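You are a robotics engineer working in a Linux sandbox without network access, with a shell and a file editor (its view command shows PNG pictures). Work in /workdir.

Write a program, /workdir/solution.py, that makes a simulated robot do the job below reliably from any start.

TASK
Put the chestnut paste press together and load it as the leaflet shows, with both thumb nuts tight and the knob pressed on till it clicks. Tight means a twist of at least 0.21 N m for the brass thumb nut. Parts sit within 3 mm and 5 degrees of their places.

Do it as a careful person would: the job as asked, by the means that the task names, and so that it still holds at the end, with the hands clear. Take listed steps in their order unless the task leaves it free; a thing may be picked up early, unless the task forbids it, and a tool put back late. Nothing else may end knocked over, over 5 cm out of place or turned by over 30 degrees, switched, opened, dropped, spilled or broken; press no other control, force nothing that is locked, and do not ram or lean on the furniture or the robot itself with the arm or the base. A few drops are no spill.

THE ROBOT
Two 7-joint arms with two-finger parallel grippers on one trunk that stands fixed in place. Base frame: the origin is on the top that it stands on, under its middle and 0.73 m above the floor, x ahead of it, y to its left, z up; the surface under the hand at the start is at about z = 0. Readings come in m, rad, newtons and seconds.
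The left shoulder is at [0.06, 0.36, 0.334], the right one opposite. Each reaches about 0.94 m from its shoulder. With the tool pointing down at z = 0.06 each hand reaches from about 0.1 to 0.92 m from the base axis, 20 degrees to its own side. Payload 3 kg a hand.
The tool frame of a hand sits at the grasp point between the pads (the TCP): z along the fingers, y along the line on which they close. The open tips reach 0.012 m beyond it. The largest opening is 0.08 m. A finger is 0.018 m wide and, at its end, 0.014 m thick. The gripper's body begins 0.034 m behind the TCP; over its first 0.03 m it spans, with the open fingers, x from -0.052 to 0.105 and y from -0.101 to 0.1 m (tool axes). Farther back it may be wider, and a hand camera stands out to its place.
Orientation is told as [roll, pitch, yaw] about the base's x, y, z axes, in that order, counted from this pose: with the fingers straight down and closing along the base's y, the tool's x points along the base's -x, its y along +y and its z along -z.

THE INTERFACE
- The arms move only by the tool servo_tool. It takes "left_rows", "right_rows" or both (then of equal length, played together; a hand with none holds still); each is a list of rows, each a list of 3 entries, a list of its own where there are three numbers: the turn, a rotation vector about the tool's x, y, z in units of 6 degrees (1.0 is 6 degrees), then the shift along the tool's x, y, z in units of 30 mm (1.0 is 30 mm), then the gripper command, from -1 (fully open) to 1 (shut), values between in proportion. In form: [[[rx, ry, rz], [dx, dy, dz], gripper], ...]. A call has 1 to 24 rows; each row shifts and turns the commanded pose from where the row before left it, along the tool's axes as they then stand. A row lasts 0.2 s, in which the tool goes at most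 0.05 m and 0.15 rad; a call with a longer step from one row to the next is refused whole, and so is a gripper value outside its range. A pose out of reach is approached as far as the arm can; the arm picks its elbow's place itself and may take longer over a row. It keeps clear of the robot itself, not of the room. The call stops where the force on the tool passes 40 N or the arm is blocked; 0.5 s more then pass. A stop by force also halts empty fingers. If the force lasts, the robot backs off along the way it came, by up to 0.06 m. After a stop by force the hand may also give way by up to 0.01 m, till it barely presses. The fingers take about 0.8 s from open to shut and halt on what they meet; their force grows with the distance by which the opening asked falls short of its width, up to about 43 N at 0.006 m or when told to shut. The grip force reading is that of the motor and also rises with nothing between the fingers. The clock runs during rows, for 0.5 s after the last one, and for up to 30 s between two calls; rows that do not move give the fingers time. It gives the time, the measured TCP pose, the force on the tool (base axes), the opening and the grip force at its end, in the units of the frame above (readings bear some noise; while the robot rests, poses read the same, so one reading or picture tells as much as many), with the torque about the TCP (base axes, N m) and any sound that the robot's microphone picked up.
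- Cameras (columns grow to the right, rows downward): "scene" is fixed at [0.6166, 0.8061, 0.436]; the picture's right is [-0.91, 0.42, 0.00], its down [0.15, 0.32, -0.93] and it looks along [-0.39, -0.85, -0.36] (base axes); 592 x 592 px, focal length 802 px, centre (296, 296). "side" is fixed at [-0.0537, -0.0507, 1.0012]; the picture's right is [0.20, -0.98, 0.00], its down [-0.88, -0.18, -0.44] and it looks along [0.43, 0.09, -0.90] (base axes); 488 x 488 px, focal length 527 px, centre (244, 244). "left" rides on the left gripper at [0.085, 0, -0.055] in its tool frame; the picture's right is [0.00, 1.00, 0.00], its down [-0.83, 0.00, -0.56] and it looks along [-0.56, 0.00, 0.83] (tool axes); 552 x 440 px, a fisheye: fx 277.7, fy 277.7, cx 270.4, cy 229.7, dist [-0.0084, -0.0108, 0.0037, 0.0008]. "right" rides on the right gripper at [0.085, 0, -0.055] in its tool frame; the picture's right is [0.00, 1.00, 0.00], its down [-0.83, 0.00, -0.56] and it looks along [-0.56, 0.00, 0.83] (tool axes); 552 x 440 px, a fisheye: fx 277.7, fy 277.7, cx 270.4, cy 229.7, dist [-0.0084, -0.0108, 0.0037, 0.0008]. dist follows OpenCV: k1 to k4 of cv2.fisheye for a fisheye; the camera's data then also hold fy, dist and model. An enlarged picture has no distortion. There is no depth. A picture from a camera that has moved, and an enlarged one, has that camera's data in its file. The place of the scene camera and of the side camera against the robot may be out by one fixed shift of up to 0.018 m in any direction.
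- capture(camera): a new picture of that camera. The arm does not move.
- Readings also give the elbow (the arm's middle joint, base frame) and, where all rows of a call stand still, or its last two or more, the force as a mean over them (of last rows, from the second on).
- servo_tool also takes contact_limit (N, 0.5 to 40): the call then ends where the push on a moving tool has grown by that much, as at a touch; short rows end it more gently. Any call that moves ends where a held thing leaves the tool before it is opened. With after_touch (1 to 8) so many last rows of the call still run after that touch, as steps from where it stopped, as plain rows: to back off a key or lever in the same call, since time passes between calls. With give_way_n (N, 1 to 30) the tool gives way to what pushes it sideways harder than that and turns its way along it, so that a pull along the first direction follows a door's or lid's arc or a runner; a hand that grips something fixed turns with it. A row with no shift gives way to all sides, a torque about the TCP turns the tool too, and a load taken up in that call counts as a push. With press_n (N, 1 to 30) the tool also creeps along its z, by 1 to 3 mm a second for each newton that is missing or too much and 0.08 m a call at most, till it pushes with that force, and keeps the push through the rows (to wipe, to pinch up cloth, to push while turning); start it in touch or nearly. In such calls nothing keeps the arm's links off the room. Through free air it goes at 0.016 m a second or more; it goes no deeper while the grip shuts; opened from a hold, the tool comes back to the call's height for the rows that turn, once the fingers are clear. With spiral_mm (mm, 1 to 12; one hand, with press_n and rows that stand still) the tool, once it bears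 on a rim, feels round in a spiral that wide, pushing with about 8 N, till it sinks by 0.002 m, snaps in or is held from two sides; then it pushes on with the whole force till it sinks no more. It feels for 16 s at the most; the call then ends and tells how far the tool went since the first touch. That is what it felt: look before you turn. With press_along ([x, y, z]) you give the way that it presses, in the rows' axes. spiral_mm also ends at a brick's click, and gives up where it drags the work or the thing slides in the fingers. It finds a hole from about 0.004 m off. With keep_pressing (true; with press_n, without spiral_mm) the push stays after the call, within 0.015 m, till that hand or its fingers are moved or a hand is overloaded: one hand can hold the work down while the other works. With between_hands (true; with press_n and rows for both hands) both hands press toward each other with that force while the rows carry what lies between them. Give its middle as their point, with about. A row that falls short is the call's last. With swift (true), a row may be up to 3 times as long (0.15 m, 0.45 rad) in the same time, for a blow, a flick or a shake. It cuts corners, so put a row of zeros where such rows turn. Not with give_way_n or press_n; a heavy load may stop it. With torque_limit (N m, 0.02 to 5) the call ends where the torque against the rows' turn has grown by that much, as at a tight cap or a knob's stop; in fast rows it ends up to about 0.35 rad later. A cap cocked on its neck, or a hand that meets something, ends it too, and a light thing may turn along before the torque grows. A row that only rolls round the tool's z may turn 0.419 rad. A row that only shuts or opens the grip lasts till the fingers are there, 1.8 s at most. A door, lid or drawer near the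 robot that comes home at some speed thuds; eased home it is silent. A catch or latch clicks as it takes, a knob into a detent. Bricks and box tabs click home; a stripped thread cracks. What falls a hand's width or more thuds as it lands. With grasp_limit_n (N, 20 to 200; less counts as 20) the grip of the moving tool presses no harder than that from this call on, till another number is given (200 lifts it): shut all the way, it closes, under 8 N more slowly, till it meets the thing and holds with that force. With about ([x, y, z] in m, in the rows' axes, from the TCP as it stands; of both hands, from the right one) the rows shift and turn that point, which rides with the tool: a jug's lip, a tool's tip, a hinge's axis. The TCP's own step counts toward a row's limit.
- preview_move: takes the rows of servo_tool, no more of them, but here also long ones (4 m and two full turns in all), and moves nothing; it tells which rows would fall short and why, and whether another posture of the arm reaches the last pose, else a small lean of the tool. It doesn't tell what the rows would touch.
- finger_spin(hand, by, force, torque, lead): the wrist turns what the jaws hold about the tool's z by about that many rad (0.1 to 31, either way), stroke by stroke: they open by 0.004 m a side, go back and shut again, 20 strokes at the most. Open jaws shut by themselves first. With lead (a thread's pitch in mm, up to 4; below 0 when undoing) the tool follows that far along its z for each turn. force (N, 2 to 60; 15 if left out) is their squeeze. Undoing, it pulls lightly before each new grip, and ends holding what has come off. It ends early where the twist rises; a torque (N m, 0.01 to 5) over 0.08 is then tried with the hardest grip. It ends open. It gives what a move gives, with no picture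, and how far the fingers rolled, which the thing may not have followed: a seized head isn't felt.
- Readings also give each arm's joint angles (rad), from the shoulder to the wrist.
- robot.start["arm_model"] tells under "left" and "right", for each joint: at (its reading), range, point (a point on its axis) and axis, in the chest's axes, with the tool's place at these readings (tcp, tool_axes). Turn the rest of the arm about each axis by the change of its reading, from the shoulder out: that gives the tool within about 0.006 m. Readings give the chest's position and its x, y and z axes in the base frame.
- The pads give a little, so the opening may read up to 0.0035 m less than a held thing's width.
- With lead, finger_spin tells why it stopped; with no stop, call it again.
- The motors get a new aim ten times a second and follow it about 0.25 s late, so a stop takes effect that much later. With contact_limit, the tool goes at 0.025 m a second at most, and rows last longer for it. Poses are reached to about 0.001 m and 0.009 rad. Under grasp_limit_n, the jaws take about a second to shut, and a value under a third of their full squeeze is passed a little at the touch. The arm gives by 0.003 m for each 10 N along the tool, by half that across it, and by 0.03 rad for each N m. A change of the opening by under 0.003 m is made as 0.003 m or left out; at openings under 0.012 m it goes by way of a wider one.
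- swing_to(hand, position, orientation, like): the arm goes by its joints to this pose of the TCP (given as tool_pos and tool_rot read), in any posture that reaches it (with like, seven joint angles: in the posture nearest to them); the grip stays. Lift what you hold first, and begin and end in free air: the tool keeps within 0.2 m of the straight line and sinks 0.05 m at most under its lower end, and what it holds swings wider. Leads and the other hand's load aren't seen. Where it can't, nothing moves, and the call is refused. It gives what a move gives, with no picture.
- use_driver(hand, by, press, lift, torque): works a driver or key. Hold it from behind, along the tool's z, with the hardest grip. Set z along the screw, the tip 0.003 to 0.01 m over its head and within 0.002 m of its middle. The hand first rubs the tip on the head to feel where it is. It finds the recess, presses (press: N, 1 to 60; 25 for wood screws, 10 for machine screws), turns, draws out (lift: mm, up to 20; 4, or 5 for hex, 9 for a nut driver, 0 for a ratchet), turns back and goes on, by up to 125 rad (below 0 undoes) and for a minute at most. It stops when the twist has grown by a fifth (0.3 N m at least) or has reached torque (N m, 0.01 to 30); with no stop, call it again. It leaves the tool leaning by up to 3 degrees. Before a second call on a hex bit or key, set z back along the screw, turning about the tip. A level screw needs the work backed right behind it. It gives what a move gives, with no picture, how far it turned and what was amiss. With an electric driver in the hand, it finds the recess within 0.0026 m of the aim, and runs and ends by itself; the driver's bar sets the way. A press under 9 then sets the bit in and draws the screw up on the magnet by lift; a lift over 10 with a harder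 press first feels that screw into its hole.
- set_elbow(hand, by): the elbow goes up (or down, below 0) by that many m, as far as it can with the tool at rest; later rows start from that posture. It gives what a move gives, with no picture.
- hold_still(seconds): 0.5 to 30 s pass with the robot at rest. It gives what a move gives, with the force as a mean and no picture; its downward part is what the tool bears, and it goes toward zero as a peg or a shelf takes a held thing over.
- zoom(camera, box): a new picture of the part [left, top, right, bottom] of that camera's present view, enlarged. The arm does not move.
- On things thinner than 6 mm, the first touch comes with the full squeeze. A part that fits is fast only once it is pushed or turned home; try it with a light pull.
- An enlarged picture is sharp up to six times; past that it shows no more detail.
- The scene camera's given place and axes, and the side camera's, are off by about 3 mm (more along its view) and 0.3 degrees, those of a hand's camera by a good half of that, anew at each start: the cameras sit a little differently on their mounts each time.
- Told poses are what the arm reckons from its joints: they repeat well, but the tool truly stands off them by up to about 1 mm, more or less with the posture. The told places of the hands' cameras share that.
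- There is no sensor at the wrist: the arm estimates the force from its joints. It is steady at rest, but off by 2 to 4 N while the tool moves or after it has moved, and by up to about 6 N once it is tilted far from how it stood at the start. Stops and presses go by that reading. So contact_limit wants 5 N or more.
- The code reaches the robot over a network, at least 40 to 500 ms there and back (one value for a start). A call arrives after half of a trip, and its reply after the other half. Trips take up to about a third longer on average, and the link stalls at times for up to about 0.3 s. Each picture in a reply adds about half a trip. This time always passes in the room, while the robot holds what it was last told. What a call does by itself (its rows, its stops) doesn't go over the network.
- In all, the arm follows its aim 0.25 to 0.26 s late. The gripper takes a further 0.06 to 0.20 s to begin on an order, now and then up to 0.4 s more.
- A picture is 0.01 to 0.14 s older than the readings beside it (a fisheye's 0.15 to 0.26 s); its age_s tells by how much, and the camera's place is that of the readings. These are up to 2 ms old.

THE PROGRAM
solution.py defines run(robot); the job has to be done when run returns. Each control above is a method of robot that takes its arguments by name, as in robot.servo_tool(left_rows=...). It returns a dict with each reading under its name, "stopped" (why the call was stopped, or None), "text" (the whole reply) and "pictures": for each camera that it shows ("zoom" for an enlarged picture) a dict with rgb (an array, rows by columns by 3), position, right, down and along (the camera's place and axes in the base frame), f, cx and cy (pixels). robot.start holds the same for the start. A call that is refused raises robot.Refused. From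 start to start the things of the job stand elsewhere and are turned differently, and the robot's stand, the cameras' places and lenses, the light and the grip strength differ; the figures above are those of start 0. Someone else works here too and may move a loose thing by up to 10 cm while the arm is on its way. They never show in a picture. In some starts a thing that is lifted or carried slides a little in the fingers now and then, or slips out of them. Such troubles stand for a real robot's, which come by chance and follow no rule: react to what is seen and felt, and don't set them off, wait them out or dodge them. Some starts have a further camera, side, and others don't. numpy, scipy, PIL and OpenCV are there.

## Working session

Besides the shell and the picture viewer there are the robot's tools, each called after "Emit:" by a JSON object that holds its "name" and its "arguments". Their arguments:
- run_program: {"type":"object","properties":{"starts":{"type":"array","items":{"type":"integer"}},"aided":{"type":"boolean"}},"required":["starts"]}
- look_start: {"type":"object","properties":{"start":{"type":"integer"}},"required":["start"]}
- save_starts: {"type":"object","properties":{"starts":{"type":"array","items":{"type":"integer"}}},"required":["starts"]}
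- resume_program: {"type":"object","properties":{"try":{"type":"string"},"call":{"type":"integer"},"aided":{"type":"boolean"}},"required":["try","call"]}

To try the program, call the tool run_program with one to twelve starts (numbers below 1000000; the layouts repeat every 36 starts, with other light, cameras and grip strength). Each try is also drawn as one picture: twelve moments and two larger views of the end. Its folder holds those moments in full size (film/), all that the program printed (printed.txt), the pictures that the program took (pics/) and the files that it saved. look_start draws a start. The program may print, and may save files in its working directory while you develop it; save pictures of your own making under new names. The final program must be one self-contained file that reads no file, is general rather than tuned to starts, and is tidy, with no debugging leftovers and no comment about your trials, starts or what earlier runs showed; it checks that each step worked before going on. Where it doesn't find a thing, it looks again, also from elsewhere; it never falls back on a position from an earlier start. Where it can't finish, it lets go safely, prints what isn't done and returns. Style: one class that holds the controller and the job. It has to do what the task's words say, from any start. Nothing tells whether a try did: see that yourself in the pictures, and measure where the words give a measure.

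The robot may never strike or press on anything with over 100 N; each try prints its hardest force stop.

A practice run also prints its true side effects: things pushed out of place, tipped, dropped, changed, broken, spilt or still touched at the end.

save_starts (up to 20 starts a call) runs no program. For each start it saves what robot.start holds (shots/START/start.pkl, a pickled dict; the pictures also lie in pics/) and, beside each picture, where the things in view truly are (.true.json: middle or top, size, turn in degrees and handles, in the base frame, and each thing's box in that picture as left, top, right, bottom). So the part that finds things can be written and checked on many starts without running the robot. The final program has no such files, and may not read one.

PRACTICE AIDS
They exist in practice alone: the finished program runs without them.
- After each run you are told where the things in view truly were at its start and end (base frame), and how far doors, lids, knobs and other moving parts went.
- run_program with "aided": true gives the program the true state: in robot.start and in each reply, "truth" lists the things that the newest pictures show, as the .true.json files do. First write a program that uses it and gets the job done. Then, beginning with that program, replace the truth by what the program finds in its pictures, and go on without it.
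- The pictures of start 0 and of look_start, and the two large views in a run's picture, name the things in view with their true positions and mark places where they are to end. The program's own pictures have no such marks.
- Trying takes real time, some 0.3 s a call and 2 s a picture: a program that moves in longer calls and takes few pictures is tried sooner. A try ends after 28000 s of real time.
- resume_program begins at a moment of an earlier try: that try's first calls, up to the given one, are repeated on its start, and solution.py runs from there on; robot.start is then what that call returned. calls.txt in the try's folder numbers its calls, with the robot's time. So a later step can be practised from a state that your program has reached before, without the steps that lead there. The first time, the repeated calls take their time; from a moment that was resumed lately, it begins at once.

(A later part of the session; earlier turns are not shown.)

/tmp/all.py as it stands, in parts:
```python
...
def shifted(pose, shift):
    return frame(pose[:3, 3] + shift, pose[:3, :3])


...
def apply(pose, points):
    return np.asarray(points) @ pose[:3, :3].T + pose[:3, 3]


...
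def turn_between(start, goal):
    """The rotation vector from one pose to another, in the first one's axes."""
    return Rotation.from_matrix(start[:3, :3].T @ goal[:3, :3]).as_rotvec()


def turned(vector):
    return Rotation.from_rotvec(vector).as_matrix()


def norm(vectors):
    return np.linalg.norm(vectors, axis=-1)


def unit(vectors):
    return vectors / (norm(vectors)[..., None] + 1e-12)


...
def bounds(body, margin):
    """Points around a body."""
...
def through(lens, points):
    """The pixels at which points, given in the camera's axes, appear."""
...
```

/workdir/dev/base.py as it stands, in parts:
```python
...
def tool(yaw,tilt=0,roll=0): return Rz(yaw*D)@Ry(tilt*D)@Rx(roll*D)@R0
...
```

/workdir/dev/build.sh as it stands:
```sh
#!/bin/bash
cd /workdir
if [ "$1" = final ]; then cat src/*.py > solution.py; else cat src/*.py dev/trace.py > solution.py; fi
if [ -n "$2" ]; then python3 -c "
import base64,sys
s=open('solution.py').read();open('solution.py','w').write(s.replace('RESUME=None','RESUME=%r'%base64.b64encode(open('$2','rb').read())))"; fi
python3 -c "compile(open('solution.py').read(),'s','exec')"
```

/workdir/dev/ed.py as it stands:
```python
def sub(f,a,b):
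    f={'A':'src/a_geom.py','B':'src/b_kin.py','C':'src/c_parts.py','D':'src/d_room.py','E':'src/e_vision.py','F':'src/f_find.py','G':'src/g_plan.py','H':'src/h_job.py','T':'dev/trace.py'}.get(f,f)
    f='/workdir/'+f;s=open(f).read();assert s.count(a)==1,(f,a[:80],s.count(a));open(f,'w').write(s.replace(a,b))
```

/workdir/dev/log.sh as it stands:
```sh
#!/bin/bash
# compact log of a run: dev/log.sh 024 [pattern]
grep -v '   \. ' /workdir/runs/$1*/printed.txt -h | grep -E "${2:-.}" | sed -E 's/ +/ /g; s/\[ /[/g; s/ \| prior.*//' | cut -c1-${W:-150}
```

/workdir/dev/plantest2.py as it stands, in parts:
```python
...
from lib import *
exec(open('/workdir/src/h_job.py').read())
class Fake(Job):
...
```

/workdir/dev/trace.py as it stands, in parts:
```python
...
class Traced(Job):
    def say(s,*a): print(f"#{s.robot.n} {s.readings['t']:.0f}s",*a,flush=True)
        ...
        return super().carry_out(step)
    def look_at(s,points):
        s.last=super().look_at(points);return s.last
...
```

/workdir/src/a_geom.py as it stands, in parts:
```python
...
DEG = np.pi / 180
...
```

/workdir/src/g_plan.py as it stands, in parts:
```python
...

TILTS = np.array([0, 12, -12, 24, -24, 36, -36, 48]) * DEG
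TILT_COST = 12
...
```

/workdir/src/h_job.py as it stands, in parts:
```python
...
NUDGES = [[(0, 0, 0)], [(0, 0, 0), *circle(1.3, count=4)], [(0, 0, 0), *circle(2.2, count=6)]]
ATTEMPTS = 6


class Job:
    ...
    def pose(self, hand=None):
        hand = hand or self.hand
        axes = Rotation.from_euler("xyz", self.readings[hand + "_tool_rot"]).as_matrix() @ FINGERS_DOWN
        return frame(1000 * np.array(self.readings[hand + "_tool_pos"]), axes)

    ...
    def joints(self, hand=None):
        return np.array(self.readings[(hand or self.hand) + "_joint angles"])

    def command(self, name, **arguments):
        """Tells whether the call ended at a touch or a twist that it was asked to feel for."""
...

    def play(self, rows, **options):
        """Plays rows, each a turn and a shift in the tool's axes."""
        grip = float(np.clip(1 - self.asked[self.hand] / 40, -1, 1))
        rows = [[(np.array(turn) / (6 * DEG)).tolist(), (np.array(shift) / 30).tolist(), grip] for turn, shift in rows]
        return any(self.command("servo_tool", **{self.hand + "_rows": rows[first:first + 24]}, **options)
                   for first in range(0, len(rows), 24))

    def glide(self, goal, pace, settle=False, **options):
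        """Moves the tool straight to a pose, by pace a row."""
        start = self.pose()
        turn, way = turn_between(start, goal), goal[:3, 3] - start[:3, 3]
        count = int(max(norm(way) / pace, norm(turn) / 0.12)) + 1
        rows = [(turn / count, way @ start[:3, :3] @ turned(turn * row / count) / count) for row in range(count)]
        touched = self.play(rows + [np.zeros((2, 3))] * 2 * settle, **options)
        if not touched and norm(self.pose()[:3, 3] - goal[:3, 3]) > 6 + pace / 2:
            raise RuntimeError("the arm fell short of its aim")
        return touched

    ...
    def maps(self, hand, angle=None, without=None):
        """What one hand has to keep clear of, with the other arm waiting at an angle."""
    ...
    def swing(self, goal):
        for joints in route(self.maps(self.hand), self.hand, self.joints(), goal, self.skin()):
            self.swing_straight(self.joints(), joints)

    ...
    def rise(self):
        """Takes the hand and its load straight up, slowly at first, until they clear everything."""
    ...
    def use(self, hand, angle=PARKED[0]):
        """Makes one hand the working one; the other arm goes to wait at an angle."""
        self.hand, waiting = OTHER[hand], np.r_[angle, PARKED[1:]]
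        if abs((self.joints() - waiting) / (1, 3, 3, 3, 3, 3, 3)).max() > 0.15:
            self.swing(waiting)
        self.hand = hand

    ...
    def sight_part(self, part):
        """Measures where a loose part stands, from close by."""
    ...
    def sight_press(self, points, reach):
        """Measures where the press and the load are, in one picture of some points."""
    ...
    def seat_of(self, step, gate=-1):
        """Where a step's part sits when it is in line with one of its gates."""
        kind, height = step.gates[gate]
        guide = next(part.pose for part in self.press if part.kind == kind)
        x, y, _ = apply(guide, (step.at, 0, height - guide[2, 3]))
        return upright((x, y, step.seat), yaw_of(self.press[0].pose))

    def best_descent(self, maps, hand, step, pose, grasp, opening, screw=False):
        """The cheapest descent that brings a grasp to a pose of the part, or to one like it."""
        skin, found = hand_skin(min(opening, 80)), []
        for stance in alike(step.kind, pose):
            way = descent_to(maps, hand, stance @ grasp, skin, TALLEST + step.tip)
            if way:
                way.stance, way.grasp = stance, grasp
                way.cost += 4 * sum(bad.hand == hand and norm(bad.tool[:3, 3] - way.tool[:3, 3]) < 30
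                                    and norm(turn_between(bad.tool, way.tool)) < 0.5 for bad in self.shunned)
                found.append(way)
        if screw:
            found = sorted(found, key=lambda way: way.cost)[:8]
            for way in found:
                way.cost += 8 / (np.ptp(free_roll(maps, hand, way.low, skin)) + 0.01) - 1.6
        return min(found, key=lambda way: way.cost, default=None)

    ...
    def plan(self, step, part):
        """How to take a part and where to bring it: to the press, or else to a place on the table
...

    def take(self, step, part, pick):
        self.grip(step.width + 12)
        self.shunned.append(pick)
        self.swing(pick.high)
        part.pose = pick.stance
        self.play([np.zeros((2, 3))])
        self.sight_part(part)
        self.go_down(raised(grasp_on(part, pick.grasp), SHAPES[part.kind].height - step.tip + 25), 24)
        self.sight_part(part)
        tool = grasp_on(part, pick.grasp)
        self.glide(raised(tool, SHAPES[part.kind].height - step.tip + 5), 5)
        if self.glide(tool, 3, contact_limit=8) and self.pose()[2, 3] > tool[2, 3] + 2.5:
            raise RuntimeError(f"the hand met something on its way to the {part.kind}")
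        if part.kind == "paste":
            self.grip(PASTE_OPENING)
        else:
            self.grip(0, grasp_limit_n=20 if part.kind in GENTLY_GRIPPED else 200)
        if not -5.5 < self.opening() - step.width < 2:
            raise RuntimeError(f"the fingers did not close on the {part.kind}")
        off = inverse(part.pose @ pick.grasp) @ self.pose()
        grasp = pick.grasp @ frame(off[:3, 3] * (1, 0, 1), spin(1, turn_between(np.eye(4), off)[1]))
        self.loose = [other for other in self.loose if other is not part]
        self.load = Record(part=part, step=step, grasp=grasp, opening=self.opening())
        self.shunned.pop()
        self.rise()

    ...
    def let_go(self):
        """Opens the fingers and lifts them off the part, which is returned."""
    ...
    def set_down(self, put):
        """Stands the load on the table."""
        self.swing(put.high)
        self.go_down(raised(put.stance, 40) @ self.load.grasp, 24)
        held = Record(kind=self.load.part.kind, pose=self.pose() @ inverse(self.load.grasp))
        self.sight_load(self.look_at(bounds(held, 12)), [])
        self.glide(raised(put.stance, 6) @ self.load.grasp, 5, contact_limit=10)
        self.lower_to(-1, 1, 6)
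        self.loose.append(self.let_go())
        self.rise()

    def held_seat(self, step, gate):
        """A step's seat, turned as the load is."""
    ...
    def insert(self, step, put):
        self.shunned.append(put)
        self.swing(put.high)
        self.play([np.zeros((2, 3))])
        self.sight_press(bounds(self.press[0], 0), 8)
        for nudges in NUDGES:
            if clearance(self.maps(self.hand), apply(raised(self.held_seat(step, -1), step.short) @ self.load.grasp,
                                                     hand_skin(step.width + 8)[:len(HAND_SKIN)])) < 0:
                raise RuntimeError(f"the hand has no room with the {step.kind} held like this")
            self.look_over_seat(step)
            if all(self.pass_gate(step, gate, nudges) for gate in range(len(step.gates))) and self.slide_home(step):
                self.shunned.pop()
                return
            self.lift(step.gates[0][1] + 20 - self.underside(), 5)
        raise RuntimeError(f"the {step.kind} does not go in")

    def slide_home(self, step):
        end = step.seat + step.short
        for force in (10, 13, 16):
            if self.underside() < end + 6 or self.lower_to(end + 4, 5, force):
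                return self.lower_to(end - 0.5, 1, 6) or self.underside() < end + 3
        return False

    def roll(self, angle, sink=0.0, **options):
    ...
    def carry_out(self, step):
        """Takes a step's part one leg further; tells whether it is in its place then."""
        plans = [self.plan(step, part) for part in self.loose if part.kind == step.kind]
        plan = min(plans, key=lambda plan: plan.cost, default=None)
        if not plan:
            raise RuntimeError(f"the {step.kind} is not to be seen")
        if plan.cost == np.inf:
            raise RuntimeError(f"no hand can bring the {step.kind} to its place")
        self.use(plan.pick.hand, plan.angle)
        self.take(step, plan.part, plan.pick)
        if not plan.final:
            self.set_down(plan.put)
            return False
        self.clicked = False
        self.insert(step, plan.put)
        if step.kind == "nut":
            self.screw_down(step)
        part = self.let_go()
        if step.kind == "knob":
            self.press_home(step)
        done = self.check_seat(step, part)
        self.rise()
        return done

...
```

```bash
cd /workdir && ls runs/024_start0 runs/028_start1 runs/029_start1; cat runs/029_start1/printed.txt | cut -c1-400 | head -60; dev/log.sh 024 | head -90
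```

```text
runs/024_start0:
calls.txt
film
film.png
pics
printed.txt
solution.py

runs/028_start1:
calls.txt
film
film.png
pics
printed.txt
replies.pkl
solution.py
state102.z
state142.z
state181.z
state220.z
state259.z
state298.z
state34.z
state69.z

runs/029_start1:
calls.txt
film
film.png
printed.txt
solution.py
[ 1.58 -0.15 -0.01  2.33  0.    0.96 -3.31]
left hand would fall short: row 1 (row 1: the arm would meet the robot's body; short by 0.195 m and 0.0 rad; another posture of the arm reaches the last pose)
left hand would fall short: row 3, 4, 5, 6, 7, 8, 9, 10 (row 3: the arm would meet the robot's body; short by 0.007 m and 0.0 rad; another posture of the arm reaches the last pose)
want [-1.25  0.16  2.83  2.33 -0.06  0.96  1.62] [ 75.37 325.68 658.42]
[-1.12  0.17  2.71  2.33 -0.08  0.96  1.64]
left hand would fall short: row 10 (row 10: the arm would meet the robot's body; short by 0.026 m and 0.0 rad; no clear posture reaches the last pose from here; it does with the tool turned by [-0.192, 0.192, 0.0] rad about the base axes)
    [  59. -123.  268.] [-1.1   0.12  2.68  2.38 -0.07  0.88  1.62] [ 77.  313.  656.9]
    [  60. -124.  239.] [-0.61  0.11  2.18  2.4  -0.13  0.8   1.67] [ 87.9 296.9 653.1]
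    [  59. -124.  210.] [-0.04  0.17  1.61  2.42 -0.26  0.74  1.76] [114.1 280.  646. ]
    [  59. -124.  179.] [ 0.24  0.24  1.31  2.43 -0.38  0.68  1.85] [135.  260.1 635.9]
    [  59. -124.  149.] [ 0.4   0.32  1.13  2.43 -0.51  0.63  1.94] [152.9 240.  623.1]
    [  58. -123.  119.] [ 0.55  0.37  0.96  2.43 -0.59  0.57  1.99] [159.9 219.  611.1]
    [  58. -124.   90.] [ 0.67  0.43  0.82  2.41 -0.67  0.52  2.05] [165.9 198.1 597.1]
    [  59. -124.   69.] [ 0.76  0.47  0.72  2.4  -0.71  0.48  2.08] [166.1 183.  588.1]
  up [  60. -124.  309.] [-0.38  0.39  2.02  2.3  -0.4   1.06  1.88]
want [-0.81  0.2   2.41  2.33 -0.17  0.97  1.7 ] [102.91 324.86 655.85]
[-0.73  0.22  2.33  2.33 -0.2   0.97  1.72]
left hand would fall short: row 9, 10 (row 9: the arm would meet the robot's body; short by 0.007 m and 0.0 rad; no clear posture reaches the last pose from here; it does with the tool turned by [-0.192, 0.192, 0.0] rad about the base axes)
    [  59. -124.  269.] [-0.71  0.17  2.29  2.37 -0.17  0.89  1.7 ] [ 99.1 312.1 655. ]
    [  59. -124.  240.] [-0.62  0.11  2.19  2.4  -0.13  0.8   1.67] [ 87.1 297.2 652.9]
    [  59. -124.  210.] [-0.03  0.19  1.59  2.42 -0.28  0.75  1.78] [122.  279.  643.8]
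    [  59. -124.  179.] [ 0.24  0.24  1.31  2.43 -0.37  0.68  1.84] [134.2 260.3 636.1]
    [  59. -125.  149.] [ 0.4   0.32  1.13  2.43 -0.49  0.63  1.92] [152.9 239.7 623.1]
    [  59. -124.  120.] [ 0.55  0.37  0.96  2.42 -0.57  0.57  1.98] [159.9 219.1 611.1]
    [  59. -124.   88.] [ 0.7   0.42  0.8   2.41 -0.64  0.52  2.03] [162.  196.9 597.9]
    [  59. -125.   67.] [ 0.76  0.48  0.72  2.39 -0.72  0.48  2.08] [167.9 181.9 585. ]
  up [  60. -123.  307.] [-0.39  0.39  2.03  2.31 -0.4   1.05  1.88]
want [-0.5   0.3   2.11  2.32 -0.3   1.    1.8 ] [138.81 322.67 648.73]
[-0.47  0.31  2.08  2.32 -0.32  1.    1.81]
left hand would fall short: row 9, 10 (row 9: the arm would meet the robot's body; short by 0.005 m and 0.0 rad; no clear posture reaches the last pose from here; it does with the tool turned by [-0.192, 0.192, 0.0] rad about the base axes)
    [  59. -124.  269.] [-0.43  0.25  2.02  2.36 -0.29  0.91  1.79] [129.9 309.8 648.9]
    [  58. -124.  239.] [-0.36  0.16  1.94  2.4  -0.21  0.82  1.73] [108.  295.9 650.9]
    [  58. -124.  208.] [-0.01  0.17  1.58  2.42 -0.26  0.74  1.77] [115.  277.9 644.8]
    [  58. -124.  178.] [ 0.25  0.25  1.31  2.43 -0.39  0.69  1.86] [136. 258. 635.]
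    [  58. -125.  148.] [ 0.43  0.31  1.11  2.43 -0.49  0.63  1.93] [150.  237.9 623. ]
    [  58. -125.  119.] [ 0.54  0.39  0.98  2.42 -0.61  0.59  2.  ] [164.2 218.  608.9]
    [  58. -125.   88.] [ 0.68  0.45  0.82  2.4  -0.68  0.53  2.06] [168.2 195.8 595. ]
    [  58. -125.   73.] [ 0.74  0.47  0.74  2.4  -0.7   0.5   2.07] [166.9 186.  589.2]
  up [  59. -124.  313.] [-0.38  0.41  2.02  2.3  -0.42  1.07  1.89]
#35 50s SURVEY cpu 34 base [180.9 7.1] 140 shelf(269,282,15):0.72 bar(289,366,15):0.71 ring(315,-142,-2):0.94 die(302,168,-0):0.81 paste(418,106,-2):0
#35 50s ===== cup
#35 50s PLAN cup cost 5.3 left tilt 0 pick 0.7 put 4.0 cpu 1
#43 101s PART cup moved [0. 0. 0.] like -0.00 ERR cup [50.7 53.8 -1.4] lean 0.0/0
cup: the cup is not where it was
#75 150s SURVEY cpu 37 base [180.8 7. ] 140 shelf(269,282,15):0.72 bar(289,366,15):0.72 ring(315,-142,-2):0.93 die(302,168,-0):0.80 paste(418,106,-2):
#75 150s ===== cup
#75 150s PLAN cup cost 5.4 left tilt 0 pick 0.8 put 4.0 cpu 0
#83 201s PART cup moved [-3. -0.1 -0.7] like 0.68 ERR cup [-0.2 -0.3 -1.9] lean 0.0/0
#90 216s LOAD cup change [-0.9 0. 2.1] [0. 0.2 0. ] sup 0.59 ERR cup [-0.7 0.1 -2. ] lean 0.3/0
#90 216s PRESS 8 moved [-0.3 -0.9 -1.7] 0.0 sup 0.73 ERR base [-0.4 -0.1 -1.7] lean 0.1/0 dyaw 0.2 REL [-0.2 0.2 0.3]
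#93 221s LOAD cup change [0.1 0. 0. ] [-0. 0.1 -0. ] sup 0.54 ERR cup [-0.5 0.2 -2.1] lean 0.1/0
#93 221s PRESS 3 moved [0.7 0.2 0.4] 0.0 sup 0.64 ERR base [-0.1 -0.2 -1.3] lean 0.1/0 dyaw 0.2 REL [-0.5 0.4 0.8]
#102 236s SEAT cup True sup 0.26 z 15.9 lean 0.3 ERR cup [-0.1 -0.5 0.5] lean 0.0/0
#103 239s ===== shelf
#103 239s PLAN shelf cost 6.7 right tilt 0 pick 0.7 put 5.3 cpu 0
#112 263s PART shelf moved [1.1 -0.7 -1. ] like 0.75 ERR shelf [-0.8 0.8 -1.3] lean 0.1/0 dyaw -0.5
#119 279s LOAD shelf change [0.1 1. 1. ] [-0.1 0.2 -0. ] sup 0.81 ERR shelf [0.1 -0.4 -1.4] lean 0.1/0 dyaw -0.0
#119 279s PRESS 8 moved [3.2 -2.9 -2.3] -0.0 sup 0.47 ERR base [4.2 -0.5 -2.3] lean 0.2/0 dyaw 0.1 REL [-4.1 0.1 -0.9]
#122 283s LOAD shelf change [-0.3 0.1 0.1] [0.1 0.2 -0.1] sup 0.80 ERR shelf [-0.2 0.1 -0.8] lean 0.3/0 dyaw -0.5
#122 283s PRESS 3 moved [-3.4 3.1 0.9] 0.1 sup 0.64 ERR base [-0.5 0. -1.4] lean 0.2/0 dyaw 0.2 REL [0.3 0.1 -0.6]
#132 304s SEAT shelf True sup 0.75 z 60.9 lean 0.2 ERR shelf [-0.4 -0.2 0. ] lean 0.0/0 dyaw 0.4
#133 308s ===== die
#133 308s PLAN die cost 3.2 right tilt 0 pick 0.7 put 2.5 cpu 1
#139 319s PART die moved [-0.1 0.1 -1.3] like 0.65 ERR die [-0.6 -0.3 -1.6] lean 0.0/0
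#146 333s LOAD die change [-0.2 0. 1.5] [0. -0.2 -0. ] sup 0.71 ERR die [-0.2 -0.2 -1.7] lean 0.2/0
#146 333s PRESS 8 moved [0.6 -0.4 -2.2] 0.4 sup 0.81 ERR shelf [0.3 -0.4 -1.8] lean 0.1/0 dyaw 0.8 REL [-0.4 0.3 -0.1]
#149 337s LOAD die change [0. -0.1 0. ] [0. -0. 0.] sup 0.72 ERR die [-0.5 -0.4 -1.6] lean 0.2/0
#149 337s PRESS 3 moved [0.2 0. 1.3] -0.5 sup 0.77 ERR shelf [0.2 -0.5 -0.9] lean 0.1/0 dyaw 0.5 REL [-0.7 0. 0.7]
#158 352s SEAT die True sup 0.42 z 60.8 lean 0.1 ERR die [0.4 0.4 -0. ] lean 0.0/0
#159 356s ===== ring
#159 356s PLAN ring cost 5.1 left tilt 0 pick 0.7 put 3.8 cpu 2
#169 386s PART ring moved [-0.7 0.2 1.4] like 0.82 ERR ring [0.1 -0. -1.1] lean 0.0/0
#176 400s LOAD ring change [-0.8 -0.5 0.7] [-0.1 0.1 0. ] sup 0.73 ERR ring [0.1 0.3 -1.3] lean 0.3/1
#176 400s PRESS 8 moved [-0.6 0.3 -1.3] 0.1 sup 0.79 ERR die [-0.2 0.1 -1.2] lean 0.1/0 REL [0.3 0.2 0. ]
#179 405s LOAD ring change [0.2 -0.1 -0.1] [-0.1 -0.1 0. ] sup 0.75 ERR ring [0.2 -0.1 -1. ] lean 0.2/0
#179 405s PRESS 3 moved [-0.2 -0.2 -0.3] -0.1 sup 0.77 ERR die [-0.5 -0. -1.6] lean 0.1/0 REL [0.7 -0.1 -0.5]
#188 419s SEAT ring True sup 0.64 z 77.3 lean 0.4 ERR ring [0.8 -0.2 -0.5] lean 0.0/0
#189 422s ===== barrel
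#189 422s PLAN barrel cost 2.9 left tilt 0 pick 0.7 put 2.1 cpu 1
#195 435s PART barrel moved [0.6 -1.4 -1.7] like 0.55 ERR barrel [-0.2 -0.4 -2.3] lean 0.2/0
#202 449s LOAD barrel change [-0.4 -0.2 1.5] [-0.2 0.1 -0. ] sup 0.39 ERR barrel [-0.5 0.5 -1.7] lean 0.2/0
#202 449s PRESS 8 moved [0.7 0.2 -1.2] 0.1 sup 0.80 ERR die [-0.1 0.5 -1.3] lean 0.2/0 REL [-0.4 -0. 0.4]
#205 454s LOAD barrel change [0.2 0.1 -0.3] [0.2 0.1 0. ] sup 0.44 ERR barrel [-0.7 -0.2 -1.8] lean 0.1/1
#205 454s PRESS 3 moved [-0.5 0.3 0.1] -0.1 sup 0.75 ERR die [-0.2 0.1 -1.1] lean 0.1/0 REL [-0.5 -0.3 0.8]
#214 469s SEAT barrel True sup 0.33 z 82.6 lean 0.8 ERR barrel [-0.9 -0.6 0. ] lean 0.0/0
#215 472s ===== paste
#215 472s PLAN paste cost 2.2 left tilt 0 pick 0.8 put 1.3 cpu 1
#220 481s PART paste moved [-0.8 -0.5 0.5] like 0.60 ERR paste [0. -0.1 -1.8] lean 1.0/0
paste: stopped in row 1 (left hand): the held thing left the tool; the commanded pose is now the measured one
#253 532s SURVEY cpu 26 base [180.9 6.7] 140 bar(289,366,15):0.72 paste(418,106,-3):0.81 bush(434,-175,-2):0.91 nut(427,-344,-1):0.85 nut(381,-273,-2)
#253 532s ===== paste
#253 532s PLAN paste cost 1.9 right tilt 0 pick 0.7 put 1.2 cpu 1
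#258 567s PART paste moved [-0.5 -0.2 1.3] like 0.66 ERR paste [-0.2 -0.4 -2. ] lean 0.7/0
paste: stopped in row 1 (right hand): the held thing left the tool; the commanded pose is now the measured one
#291 616s SURVEY cpu 29 base [180.9 6.7] 140 bar(289,366,15):0.72 paste(418,106,-2):0.80 bush(435,-175,-2):0.91 nut(382,-273,-2):0.85 nut(426,-344,-1)
#291 616s ===== paste
#291 616s PLAN paste cost 2.2 left tilt 0 pick 0.8 put 1.3 cpu 1
#296 654s PART paste moved [0.7 0. -1.3] like 0.52 ERR paste [-1.7 -0.4 -3.8] lean 0.5/0
#303 667s LOAD paste change [-0.2 0. 1.6] [-0. -0.3 -0. ] sup 0.59 ERR paste [-0.6 -0.5 -1.9] lean 0.5/0
#303 667s PRESS 8 moved [0.2 -0.5 -1.4] 0.1 sup 0.66 ERR barrel [-1.3 -0.2 -1.2] lean 0.3/0 REL [0.7 -0.3 0.7]
#306 672s LOAD paste change [0.4 0.1 -0.2] [0. -0.1 -0. ] sup 0.44 ERR paste [-0.3 -0.5 -1.3] lean 0.1/0
#306 672s PRESS 3 moved [-0.3 0.6 0.4] -0.1 sup 0.56 ERR barrel [-1.4 -0.2 -1. ] lean 0.2/0 REL [1.1 -0.3 0.3]
#316 689s SEAT paste None sup 0.16 z 83.8 lean 0.3 ERR paste [-2. -0.1 0.7] lean 0.3/0
paste: the paste is not in its place
#374 799s SURVEY cpu 81 base [180.9 6.8] 140 bar(289,366,15):0.72 paste(287,-812,-1):0.42 bush(434,-175,-2):0.90 nut(426,-344,-2):0.82 nut(381,-273,-2
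#374 799s ===== paste
#374 799s PLAN paste cost 2.8 right tilt 0 pick 1.0 put 1.2 cpu 0
#381 848s PART paste moved [0. 0. 0.] like 0.05 ERR paste [735.1 -377.2 -103.9] lean 0.0/0
paste: the paste is not where it was
#439 963s SURVEY cpu 82 base [180.9 6.8] 140 bar(289,366,15):0.72 paste(287,-750,-4):0.36 bush(435,-175,-2):0.90 nut(426,-344,-2):0.81 nut(381,-273,-2
#439 963s ===== paste
#439 963s PLAN paste cost 2.3 right tilt 0 pick 1.1 put 1.2 cpu 0
paste: stopped in row 2 (right hand): the force on the tool passed its limit at 40 N (the readings are from after the stop); the commanded pose is now
#502 1116s SURVEY cpu 81 base [180.9 6.8] 140 bar(289,366,15):0.72 paste(285,-749,4):0.33 bush(434,-175,-2):0.91 nut(426,-344,-1):0.81 nut(381,-273,-2
#502 1116s ===== paste
#502 1116s PLAN paste cost 2.8 right tilt 0 pick 1.6 put 1.2 cpu 0
paste: the arm fell short of its aim
Not done: paste, piston, sleeve, sleeve, bar, bush, nut, nut, knob
#510 1165s END cpu 387
```

```bash
cd /workdir && head -12 runs/029_start1/calls.txt | cut -c1-200; cat runs/029_start1/solution.py | tail -40; dev/log.sh 028 | head -40
```

```text
1 1.8 s servo_tool
2 3.1 s servo_tool
3 6.9 s swing_to
4 7.8 s servo_tool
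5 8.7 s servo_tool
6 11.9 s swing_to
7 12.8 s servo_tool
8 13.1 s zoom
9 13.5 s capture
10 13.9 s zoom
11 16.6 s swing_to
12 18.2 s servo_tool
            try:
                if lost:
                    self.free_hand()
                    self.survey()
                    lost = False
                if self.carry_out(self.to_do[0]):
                    self.to_do.pop(0)
                    troubles = 0
                else:
                    troubles += 0.5
            except (RuntimeError, self.robot.Refused) as trouble:
                print(f"{self.to_do[0].kind}: {trouble}")
                lost, troubles = True, troubles + 1
        if self.to_do:
            self.free_hand()
            print("Not done: " + ", ".join(step.kind for step in self.to_do))
        self.use(OTHER[self.hand])


def run(robot):
    Job(robot).run()
np.set_printoptions(suppress=True, precision=2, linewidth=200)
def run(robot):
    j=Job.__new__(Job);j.robot=robot;j.readings=robot.start;j.hand='left';j.load=None;j.clicked=False;j.asked={'left':51,'right':80}
    def sw(q):
        pose=forward(j.hand,q)[0]
        try:
            j.command("swing_to", hand=j.hand, position=(pose[:3, 3] / 1000).tolist(), like=q.tolist(),orientation=Rotation.from_matrix(pose[:3, :3] @ FINGERS_DOWN).as_euler("xyz").tolist());return True
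        except robot.Refused as e:print('refused');return False
    def prev(dz,n):
        s=j.pose();r=robot.preview_move(**{j.hand+'_rows':[[[0,0,0],(s[2,:3]*dz/n/30).tolist(),0]]*n});return r['text'][:260]
    def down(n=8):
        for k in range(n):
            j.play([((0,0,0),-30*j.pose()[2,:3])]);print('   ',j.pose()[:3,3].round(),j.joints(),np.array(j.readings[j.hand+'_elbow'])*1000)
        j.play([((0,0,0),30*j.pose()[2,:3])]*n);print('  up',j.pose()[:3,3].round(),j.joints())
    print(j.joints());print(prev(-260,1));print(prev(-260,10))
    T=frame((59,-124,299),tool_axes(0*DEG));Q=postures('left',T)
    for q2 in (.12,.2,.3):
        c=Q[(Q[:,2]>0)&(Q[:,1]>0)&(abs(Q[:,4])<1.5)];q=c[abs(c[:,1]-q2).argmin()];print('want',q,forward('left',q)[1])
        if sw(q):print(j.joints());print(prev(-260,10));down()
#34 41s SURVEY cpu 40 base [164.8 46.3] 1 shelf(253,196,16):0.70 bar(206,268,15):0.73 ring(581,-224,-0):0.93 die(58,-123,0):0.73 paste(177,-185,-1):0.
#34 41s ===== cup
#34 41s PLAN cup cost 6.3 left tilt 0 pick 0.7 put 5.0 cpu 1
 REFUSED swing_to it found no way there; nothing moved
 REFUSED swing_to it found no way there; nothing moved
 REFUSED swing_to it found no way there; nothing moved
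#45 96s PART cup moved [-0.7 -0.6 0.8] like 0.47 ERR cup [-0. -0.4 0.5] lean 0.0/0
#48 101s PART cup moved [-0.1 -0.9 0. ] like 0.20 ERR cup [-0.6 0.3 0.5] lean 0.1/0
#56 115s LOAD cup change [-0.7 0. 2.1] [-0. 0.3 0. ] sup 0.67 ERR cup [-1.2 0.1 -2.5] lean 0.4/0
#56 115s PRESS 8 moved [0.6 0.2 -1.6] 0.0 sup 0.70 ERR base [0.7 -0.8 -1.6] lean 0.3/0 dyaw -0.1 REL [-1.9 0.9 0.9]
#59 120s LOAD cup change [-0.1 -0. -0. ] [-0. 0.2 -0. ] sup 0.55 ERR cup [-1.7 -0.4 -2. ] lean 0.1/0
#59 120s PRESS 3 moved [-0.3 -0.5 0.1] -0.1 sup 0.68 ERR base [0.1 -0.5 -1.6] lean 0.4/0 dyaw -0.2 REL [-1.7 0.1 0.5]
#68 132s SEAT cup True sup 0.22 z 15.8 lean 0.5 ERR cup [-0.8 -0.6 0.5] lean 0.0/0
#69 135s ===== shelf
#69 135s PLAN shelf cost 7.2 right tilt 0 pick 1.4 put 5.2 cpu 0
#78 159s PART shelf moved [0.1 -0. -0.8] like 0.80 ERR shelf [0.3 -0.9 -0. ] lean 0.5/0 dyaw -0.2
#81 163s PART shelf moved [0.2 -0.2 0. ] like 0.72 ERR shelf [0.4 -0.6 -0. ] lean 0.4/0 dyaw -0.2
#88 174s LOAD shelf change [0. 1. 0.5] [-0.4 -0. 0. ] sup 0.74 ERR shelf [0.1 -0.1 -0.6] lean 0.6/0 dyaw -0.3
#88 174s PRESS 8 moved [-0.2 0.2 -1.2] 0.2 sup 0.66 ERR base [0. -1.1 -1.2] lean 0.1/0 dyaw -0.0 REL [0. 1. -0.6]
#91 178s LOAD shelf change [0. -0.3 -0.2] [-0.1 0.4 -0.4] sup 0.73 ERR shelf [-0.4 -0.9 0.3] lean 0.7/0 dyaw -0.1
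#91 178s PRESS 3 moved [0.1 -0.2 0.1] 0.1 sup 0.72 ERR base [-0. -0.9 -1.1] lean 0.0/0 dyaw 0.0 REL [-0.3 0. -1.4]
#101 196s SEAT shelf True sup 0.80 z 61.4 lean 0.5 ERR shelf [-0.2 0. 0. ] lean 0.0/0 dyaw 0.0
#102 199s ===== die
#102 199s PLAN die cost 5.5 left tilt 0 pick 1.4 put 3.5 cpu 1
#110 218s PART die moved [0.5 -1.1 -0.3] like 0.75 ERR die [0.5 -0.1 0. ] lean 0.1/0
die: the arm fell short of its aim
#142 262s SURVEY cpu 34 base [164.9 46. ] 1 bar(206,268,15):0.72 ring(581,-224,0):0.93 die(59,-123,1):0.76 paste(177,-185,-0):0.90 bush(271,-112,1):0.
#142 262s ===== die
#142 262s PLAN die cost 6.3 left tilt 0 pick 2.2 put 3.5 cpu 1
#149 308s PART die moved [0. -0.9 -1.1] like 0.75 ERR die [0.2 -0. 0. ] lean 0.1/0
die: the arm fell short of its aim
#181 350s SURVEY cpu 34 base [164.9 46. ] 1 bar(206,268,15):0.71 ring(581,-224,0):0.93 die(59,-123,1):0.75 paste(177,-185,0):0.90 bush(271,-112,1):0.9
#181 350s ===== die
#181 350s PLAN die cost 7.2 left tilt 0 pick 3.1 put 3.5 cpu 1
#188 396s PART die moved [0.4 -0.7 -0.6] like 0.81 ERR die [0.3 -0.1 -0. ] lean 0.1/0
die: the arm fell short of its aim
#220 439s SURVEY cpu 36 base [164.9 46. ] 1 bar(206,268,15):0.71 ring(581,-224,0):0.93 die(59,-124,0):0.75 paste(177,-185,-0):0.90 bush(271,-112,1):0.
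#220 439s ===== die
#220 439s PLAN die cost 7.8 left tilt 0 pick 3.7 put 3.5 cpu 1
#227 485s PART die moved [-0.3 0.2 -0.4] like 0.62 ERR die [0.3 -0.8 0. ] lean 0.0/0
```

```bash
cd /workdir && cat runs/029_start1/calls.txt | tail -64 | awk '{print $4}' | uniq -c; grep -c . runs/029_start1/calls.txt; grep -n "every row" -r runs/0*/printed.txt | head -3 | cut -c1-250
```

```text
      1 servo_tool
      1 zoom
      4 servo_tool
      1 swing_to
      1 servo_tool
      1 zoom
      2 servo_tool
      1 zoom
      9 servo_tool
      1 zoom
      1 servo_tool
      2 swing_to
      1 servo_tool
      3 swing_to
      2 preview_move
      1 swing_to
      1 preview_move
      9 servo_tool
      1 swing_to
      1 preview_move
      9 servo_tool
      1 swing_to
      1 preview_move
      9 servo_tool
143
runs/006_start0/printed.txt:42:{'stopped': None, 'text': 'every row is in reach', 'every row is in reach': '', 'truth': [{'name': 'press base', 'centre': [0.181, 0.006, 0.089], 'size': [0.19, 0.11, 0.178], 'yaw': 140.0, 'tilt': 0, 'foot_top_z': [0.0,
runs/027_start1/printed.txt:3:-90 (282, -338, 290) swing False clear 20 axis 121 [ 1.27  0.64 -0.    1.25  0.    1.25 -0.31] every row is in reach
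runs/027_start1/printed.txt:4:-90 (302, -338, 290) swing False clear 30 axis 141 [ 1.23  0.66  0.    1.21 -0.    1.27 -0.33] every row is in reach
```

```bash
cd /workdir/dev && cat > /tmp/e.py <<'EOF'
from ed import sub
sub('H','''    def play(self, rows, **options):
        """Plays rows, each a turn and a shift in the tool's axes."""
        grip = float(np.clip(1 - self.asked[self.hand] / 40, -1, 1))
        rows = [[(np.array(turn) / (6 * DEG)).tolist(), (np.array(shift) / 30).tolist(), grip] for turn, shift in rows]
        return any(self.command("servo_tool", **{self.hand + "_rows": rows[first:first + 24]}, **options)
                   for first in range(0, len(rows), 24))

    def glide(self, goal, pace, settle=False, **options):
        """Moves the tool straight to a pose, by pace a row."""
        start = self.pose()
        turn, way = turn_between(start, goal), goal[:3, 3] - start[:3, 3]
        count = int(max(norm(way) / pace, norm(turn) / 0.12)) + 1
        rows = [(turn / count, way @ start[:3, :3] @ turned(turn * row / count) / count) for row in range(count)]
        touched = self.play(rows + [np.zeros((2, 3))] * 2 * settle, **options)
''','''    def written(self, rows):
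        """Rows, each a turn and a shift in the tool's axes, as the robot takes them."""
        grip = float(np.clip(1 - self.asked[self.hand] / 40, -1, 1))
        return {self.hand + "_rows": [[(np.array(turn) / (6 * DEG)).tolist(), (np.array(shift) / 30).tolist(), grip]
                                      for turn, shift in rows]}

    def play(self, rows, **options):
        return any(self.command("servo_tool", **self.written(rows[first:first + 24]), **options)
                   for first in range(0, len(rows), 24))

    def rows_to(self, goal, pace):
        start = self.pose()
        turn, way = turn_between(start, goal), goal[:3, 3] - start[:3, 3]
        count = int(max(norm(way) / pace, norm(turn) / 0.12)) + 1
        return [(turn / count, way @ start[:3, :3] @ turned(turn * row / count) / count) for row in range(count)]

    def glide(self, goal, pace, settle=False, **options):
        """Moves the tool straight to a pose, by pace a row."""
        touched = self.play(self.rows_to(goal, pace) + [STILL] * 2 * settle, **options)
''')
s=open('/workdir/src/h_job.py').read().replace('[np.zeros((2, 3))]','[STILL]').replace('ATTEMPTS = 6\n','ATTEMPTS = 6\nSTILL = np.zeros((2, 3))\n');open('/workdir/src/h_job.py','w').write(s)
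sub('H','''                way.cost += 4 * sum(bad.hand == hand and norm(bad.tool[:3, 3] - way.tool[:3, 3]) < 30
                                    and norm(turn_between(bad.tool, way.tool)) < 0.5 for bad in self.shunned)
''','''                way.cost += sum(1.5 + 4 * (norm(turn_between(bad.tool, way.tool)) < 0.5) for bad in self.shunned
                                if bad.hand == hand and norm(bad.tool[:3, 3] - way.tool[:3, 3]) < 30)
''')
sub('H','''    def take(self, step, part, pick):
        self.grip(step.width + 12)
        self.shunned.append(pick)
        self.swing(pick.high)
        part.pose = pick.stance
        self.play([STILL])
        self.sight_part(part)
''','''    def hover(self, way):
        """Swings to the top of a descent; tells whether the robot agrees that it can go down there.

        The descent is shunned from now on, unless it is seen through.
        """
        self.swing(way.high)
        self.play([STILL])
        self.shunned.append(way)
        return "short" not in self.robot.preview_move(**self.written(self.rows_to(way.tool, 25)))["text"]

    def bring(self, put, place):
        """Carries the load above a place, turned another way if the planned descent won't do."""
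        load = self.load
        for _ in range(4):
            if put and self.hover(put):
                return put
            put = self.best_descent(self.maps(self.hand), self.hand, load.step, place, load.grasp,
                                    load.step.width + 8, load.step.kind == "nut")
        raise RuntimeError(f"the hand can't bring the {load.part.kind} down")

    def take(self, step, part, pick):
        part.pose = pick.stance
        self.sight_part(part)
''')
sub('H','''        """Stands the load on the table."""
        self.swing(put.high)
''','''        """Stands the load on the table."""
        put = self.bring(put, put.stance)
''')
sub('H','''        self.loose.append(self.let_go())
        self.rise()
''','''        self.loose.append(self.let_go())
        self.shunned.pop()
        self.rise()
''')
sub('H','''        self.shunned.append(put)
        self.swing(put.high)
        self.play([STILL])
        self.sight_press(bounds(self.press[0], 0), 8)
''','''        self.bring(put, put.stance)
        self.sight_press(bounds(self.press[0], 0), 8)
''')
sub('H','''    def slide_home(self, step):
        end = step.seat + step.short
''','''    def slide_home(self, step):
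        """Lowers the load the rest of the way, in line with the base as far as its guide has play."""
        off = apply(self.press[0].pose, (step.at, 0, step.seat)) - self.seat_of(step)[:3, 3]
        if norm(off) > 0.5:
            self.glide(shifted(self.pose(), unit(off) * min(norm(off), 1.5)), 1, contact_limit=8)
        end = step.seat + step.short
''')
sub('H','''        self.use(plan.pick.hand, plan.angle)
        self.take(''','''        self.use(plan.pick.hand, plan.angle)
        self.grip(step.width + 12)
        if not self.hover(plan.pick):
            return False
        self.take(''')
sub('G','TILTS = np.array([0, 12, -12, 24, -24, 36, -36, 48]) * DEG','TILTS = np.array([0, 12, -12, 24, -24, 36, -36, 48, 60]) * DEG')
sub('T','''    def look_at(s,points):''','''    def hover(s,way):
        ok=super().hover(way)
        if not ok:s.say('HOVER refused',s.joints(),way.high,way.low)
        return ok
    def look_at(s,points):''')
EOF
python3 /tmp/e.py 2>&1 || (cp /tmp/e.py e_tmp.py && python3 e_tmp.py); cd .. && dev/build.sh && grep -n "STILL" src/h_job.py | head -20
```

```text
Traceback (most recent call last):
  File "/tmp/e.py", line 1, in <module>
    from ed import sub
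ModuleNotFoundError: No module named 'ed'
18:STILL = np.zeros((2, 3))
84:        touched = self.play(self.rows_to(goal, pace) + [STILL] * 2 * settle, **options)
94:        self.play([STILL], **options)
178:                    self.play([STILL])
366:        self.play([STILL])
```

```bash
cd /workdir && printf '#!/bin/bash\ncd /workdir/dev; (echo "from ed import sub"; cat) > /tmp/edit.py; PYTHONPATH=/workdir/dev python3 /tmp/edit.py && /workdir/dev/build.sh\n' > dev/e && chmod +x dev/e && rm -f dev/e_tmp.py
```

```text
(no output)
```

Emit:
{"name": "run_program", "arguments": {"starts": [0,2], "aided": true}}

```text
start 0: the program crashed; ended at 691 s after 354 calls; force stops 0; side effects: none; picture: runs/030_start0/film.png
truly, at the start (base frame, m): press base middle [0.181, 0.006, 0.089], turned 140.0 degrees; catch cup middle [0.152, -0.158, 0.01], turned -56.0 degrees; barrel shelf middle [0.269, 0.281, 0.019], turned -13.0 degrees; perforated die middle [0.302, 0.167, 0.015], turned 177.0 degrees; red seal ring middle [0.314, -0.142, 0.004], turned -94.0 degrees; clear barrel middle [0.398, 0.026, 0.025], turned 164.0 degrees; chestnut paste roll middle [0.417, 0.106, 0.018], turned 11.0 degrees; piston middle [0.206, -0.3, 0.043], turned 98.0 degrees; long sleeve middle [0.446, 0.323, 0.053], turned -121.0 degrees; long sleeve middle [0.418, 0.275, 0.053], turned -121.0 degrees; top bar middle [0.289, 0.365, 0.02], turned -13.0 degrees; guide bush middle [0.433, -0.175, 0.009], turned 98.0 degrees; brass thumb nut middle [0.38, -0.273, 0.007], turned 87.0 degrees; brass thumb nut middle [0.425, -0.343, 0.007], turned -160.0 degrees; round knob middle [0.461, -0.23, 0.013], turned -99.0 degrees; press leaflet middle [0.595, 0.109,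 0.133], turned -88.0 degrees
truly, at the end (base frame, m): press base middle [0.181, 0.006, 0.089], turned 140.0 degrees; catch cup middle [0.182, 0.005, 0.028], turned -96.0 degrees; barrel shelf middle [0.182, 0.006, 0.066], turned 140.0 degrees; perforated die middle [0.181, 0.006, 0.077], turned -113.0 degrees; red seal ring middle [0.182, 0.006, 0.082], turned -123.0 degrees; clear barrel middle [0.182, 0.006, 0.11], turned 75.0 degrees; chestnut paste roll middle [0.181, 0.006, 0.109], turned -28.0 degrees; piston middle [0.206, -0.3, 0.043], turned 98.0 degrees; long sleeve middle [0.446, 0.323, 0.053], turned -121.0 degrees; long sleeve middle [0.418, 0.275, 0.053], turned -121.0 degrees; top bar middle [0.289, 0.365, 0.02], turned -13.0 degrees; guide bush middle [0.433, -0.175, 0.009], turned 98.0 degrees; brass thumb nut middle [0.38, -0.273, 0.007], turned 87.0 degrees; brass thumb nut middle [0.425, -0.343, 0.007], turned -160.0 degrees; round knob middle [0.461, -0.23, 0.013], turned -99.0 degrees; spiked wheel middle [0.236, -0.44, 0.008], turned -79.0 degrees
wing_to", hand=self.hand, position=(pose[:3, 3] / 1000).tolist(), like=goal.tolist(),
    ~~~~~~~~~~~~^^^^^^^^^^^^^^^^^^^^^^^^^^^^^^^^^^^^^^^^^^^^^^^^^^^^^^^^^^^^^^^^^^^^^^^^^^^^^^^^^^^^^^^^
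                 orientation=Rotation.from_matrix(pose[:3, :3] @ FINGERS_DOWN).as_euler("xyz").tolist())
                 ^^^^^^^^^^^^^^^^^^^^^^^^^^^^^^^^^^^^^^^^^^^^^^^^^^^^^^^^^^^^^^^^^^^^^^^^^^^^^^^^^^^^^^^
  File "solution.py", line 1623, in command
    try:return super().command(name,**kw)
               ~~~~~~~~~~~~~~~^^^^^^^^^^^
  File "solution.py", line 1015, in command
    self.readings = getattr(self.robot, name)(**arguments)
                    ~~~~~~~~~~~~~~~~~~~~~~~~~^^^^^^^^^^^^^
  File "solution.py", line 1607, in call
    try:r=getattr(s.r,name)(**kw)
          ~~~~~~~~~~~~~~~~~^^^^^^
           ~~~~~~~~~~~~^^
Refused: it found no way there; nothing moved

During handling of the above exception, another exception occurred:

Traceback (most recent call last):
  File "solution.py", line 1676, in run
    job.run();job.say('END cpu %.0f'%_tm.process_time())
    ~~~~~~~^^
  File "solution.py", line 1584, in run
    self.use(OTHER[self.hand])
    ~~~~~~~~^^^^^^^^^^^^^^^^^^
  File "solution.py", line 1098, in use
    self.swing(waiting)
    ~~~~~~~~~~^^^^^^^^^
  File "solution.py", line 1070, in swing
    self.swing_straight(self.joints(), joints)
    ~~~~~~~~~~~~~~~~~~~^^^^^^^^^^^^^^^^^^^^^^^
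  File "solution.py", line 1082, in swing_straight
    self.swing_straight(start, (start + goal) / 2)
    ~~~~~~~~~~~~~~~~~~~^^^^^^^^^^^^^^^^^^^^^^^^^^^
  File "solution.py", line 1082, in swing_straight
    self.swing_straight(start, (start + goal) / 2)
    ~~~~~~~~~~~~~~~~~~~^^^^^^^^^^^^^^^^^^^^^^^^^^^
  File "solution.py", line 1082, in swing_straight
    self.swing_straight(start, (start + goal) / 2)
    ~~~~~~~~~~~~~~~~~~~^^^^^^^^^^^^^^^^^^^^^^^^^^^
  File "solution.py", line 1080, in swing_straight
    self.glide(pose, 25)
    ~~~~~~~~~~^^^^^^^^^^
  File "solution.py", line 1044, in glide
    raise RuntimeError("the arm fell short of its aim")
RuntimeError: the arm fell short of its aim

start 2: the program ran to its end; ended at 2358 s after 1061 calls; force stops 0; side effects: none; picture: runs/030_start2/film.png
truly, at the start (base frame, m): press base middle [0.334, 0.104, 0.089], turned 24.0 degrees; catch cup middle [0.125, 0.074, 0.01], turned 121.0 degrees; barrel shelf middle [0.273, 0.251, 0.019], turned 0.0 degrees; perforated die middle [0.204, -0.035, 0.015], turned 1.0 degrees; red seal ring middle [0.078, -0.192, 0.004], turned -175.0 degrees; clear barrel middle [0.316, -0.103, 0.025], turned 19.0 degrees; chestnut paste roll middle [0.464, -0.138, 0.021], turned -153.0 degrees; piston middle [0.438, -0.277, 0.043], turned -98.0 degrees; long sleeve middle [0.416, 0.291, 0.053], turned -68.0 degrees; long sleeve middle [0.437, 0.239, 0.053], turned -68.0 degrees; top bar middle [0.273, 0.337, 0.02], turned 0.0 degrees; guide bush middle [0.228, -0.129, 0.009], turned 155.0 degrees; brass thumb nut middle [0.576, -0.246, 0.007], turned 100.0 degrees; brass thumb nut middle [0.402, -0.06, 0.007], turned 175.0 degrees; round knob middle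 [0.321, -0.314, 0.013], turned 62.0 degrees; press leaflet middle [0.597, 0.126, 0.133], turned -89.0 degrees
truly, at the end (base frame, m): press base middle [0.334, 0.104, 0.089], turned 24.0 degrees; catch cup middle [0.334, 0.104, 0.028], turned 115.0 degrees; barrel shelf middle [0.333, 0.104, 0.066], turned -156.0 degrees; perforated die middle [0.332, 0.104, 0.077], turned -41.0 degrees; red seal ring middle [0.332, 0.104, 0.082], turned 120.0 degrees; clear barrel middle [0.332, 0.104, 0.11], turned 4.0 degrees; chestnut paste roll middle [0.331, 0.105, 0.109], turned -6.0 degrees; piston middle [0.333, 0.104, 0.169], turned -54.0 degrees; long sleeve middle [0.39, 0.13, 0.111], turned -113.0 degrees; long sleeve middle [0.277, 0.079, 0.111], turned -4.0 degrees; top bar middle [0.334, 0.104, 0.157], turned -156.0 degrees; guide bush middle [0.333, 0.104, 0.161], turned -171.0 degrees; brass thumb nut middle [0.39, 0.13, 0.169], turned 177.0 degrees; brass thumb nut middle [0.277, 0.079, 0.169], turned 84.0 degrees; round knob middle [0.321, -0.314, 0.013], turned 62.0 degrees; teacup lid middle [0.206, 0.795, 0.015], turned -90.0 degrees
3s   . r swing_straight<swing [ 333.1 -642.   358.5]  w=80.0 F [2.6 0.3 2.1]   
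#1012 2236s   . r swing_straight<swing [  88.8 -767.3  301.1]  w=80.0 F [1.1 0.  0.2]   
#1013 2237s   . l grip<survey [ 88.8 766.6 301.2]  w=79.6 F [-1.7 -0.4 -0.6]   
#1014 2240s   . l swing_straight<swing [419.4 519.7 366.7]  w=79.6 F [-1.9 -0.5 -0.5]   
#1015 2242s   . l survey [419.2 520.2 366.7]  w=79.6 F [-1.9 -0.9 -0.9]   
#1018 2247s   . l swing_straight<swing [508.6 181.8 366.5]  w=79.6 F [-1.9 -1.7 -1.5]   
#1019 2249s   . l survey [508.8 180.7 366.6]  w=79.6 F [-2.3 -1.6 -1.5]   
#1022 2253s   . l swing_straight<swing [278.2 141.4 366.4]  w=79.6 F [-1.4 -0.5 -1.1]   
#1023 2254s   . l survey [278.7 141.3 366.4]  w=79.6 F [-1.5 -0.5 -1.3]   
#1026 2273s   . l grip<survey [278.6 141.3 366.4]  w=79.6 F [-1.6 -0.6 -1.2]   
#1027 2277s   . l swing_straight<swing [305.4 642.9 366.6]  w=79.6 F [-1.4 -0.5 -0.5]   
#1028 2278s   . l survey [305.6 642.6 366.7]  w=79.6 F [-1.4 -0.6 -0.6]   
#1031 2283s   . l swing_straight<swing [500.8 329.2 366.9]  w=79.6 F [-2.6 -1.6 -1.5]   
#1032 2284s   . l survey [500.7 329.7 367. ]  w=79.6 F [-2.6 -1.7 -1.5]   
#1035 2289s   . l swing_straight<swing [431.3  31.2 366.4]  w=79.6 F [-1.6 -1.6 -0.8]   
#1036 2290s   . l survey [431.5  31.6 366.6]  w=79.6 F [-1.6 -1.6 -0.7]   
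#1039 2296s   . l swing_straight<swing [556.2 568.5 361.8]  w=79.6 F [-2.2 -1.9 -0.3]   
#1040 2300s   . l swing_straight<swing [ 89.3 767.3 301.5]  w=79.6 F [-1.9 -1.8 -0.6]   
#1041 2301s   . r grip<survey [  89.  -767.1  301.3]  w=80.0 F [1.5 0.1 0.4]   
#1042 2304s   . r swing_straight<swing [ 303.9 -602.   367.3]  w=80.0 F [ 1.1 -0.9 -0.5]   
#1043 2306s   . r survey [ 303.8 -602.3  367.1]  w=80.0 F [ 1.1 -0.9 -0.5]   
#1046 2311s   . r swing_straight<swing [ 498.  -329.4  366.6]  w=80.0 F [0.6 0.6 0.6]   
#1047 2312s   . r survey [ 498.  -329.4  366.6]  w=80.0 F [0.6 0.5 0.5]   
#1050 2316s   . r swing_straight<swing [429.3 -30.9 367.3]  w=80.0 F [ 3.3 -1.7  1.5]   
#1051 2318s   . r survey [429.3 -30.9 367.3]  w=80.0 F [ 3.5 -1.7  1.2]   
#1053 2318s SURVEY cpu 52 base [334.1 103.4] 25 knob(321,-316,0):0.76
#1053 2318s ===== nut
nut: the nut is not to be seen
#1054 2351s   . r grip<free_hand [429.3 -30.9 367.3]  w=80.0 F [ 3.3 -2.   1.3]   
Not done: nut, knob
#1055 2354s   . r swing_straight<swing [ 554.9 -570.5  362.1]  w=80.0 F [0.9 0.4 0.4]   
#1056 2358s   . r swing_straight<swing [  87.9 -767.2  301.6]  w=80.0 F [ 3.5 -1.2  0.5]   
#1056 2358s END cpu 548
```

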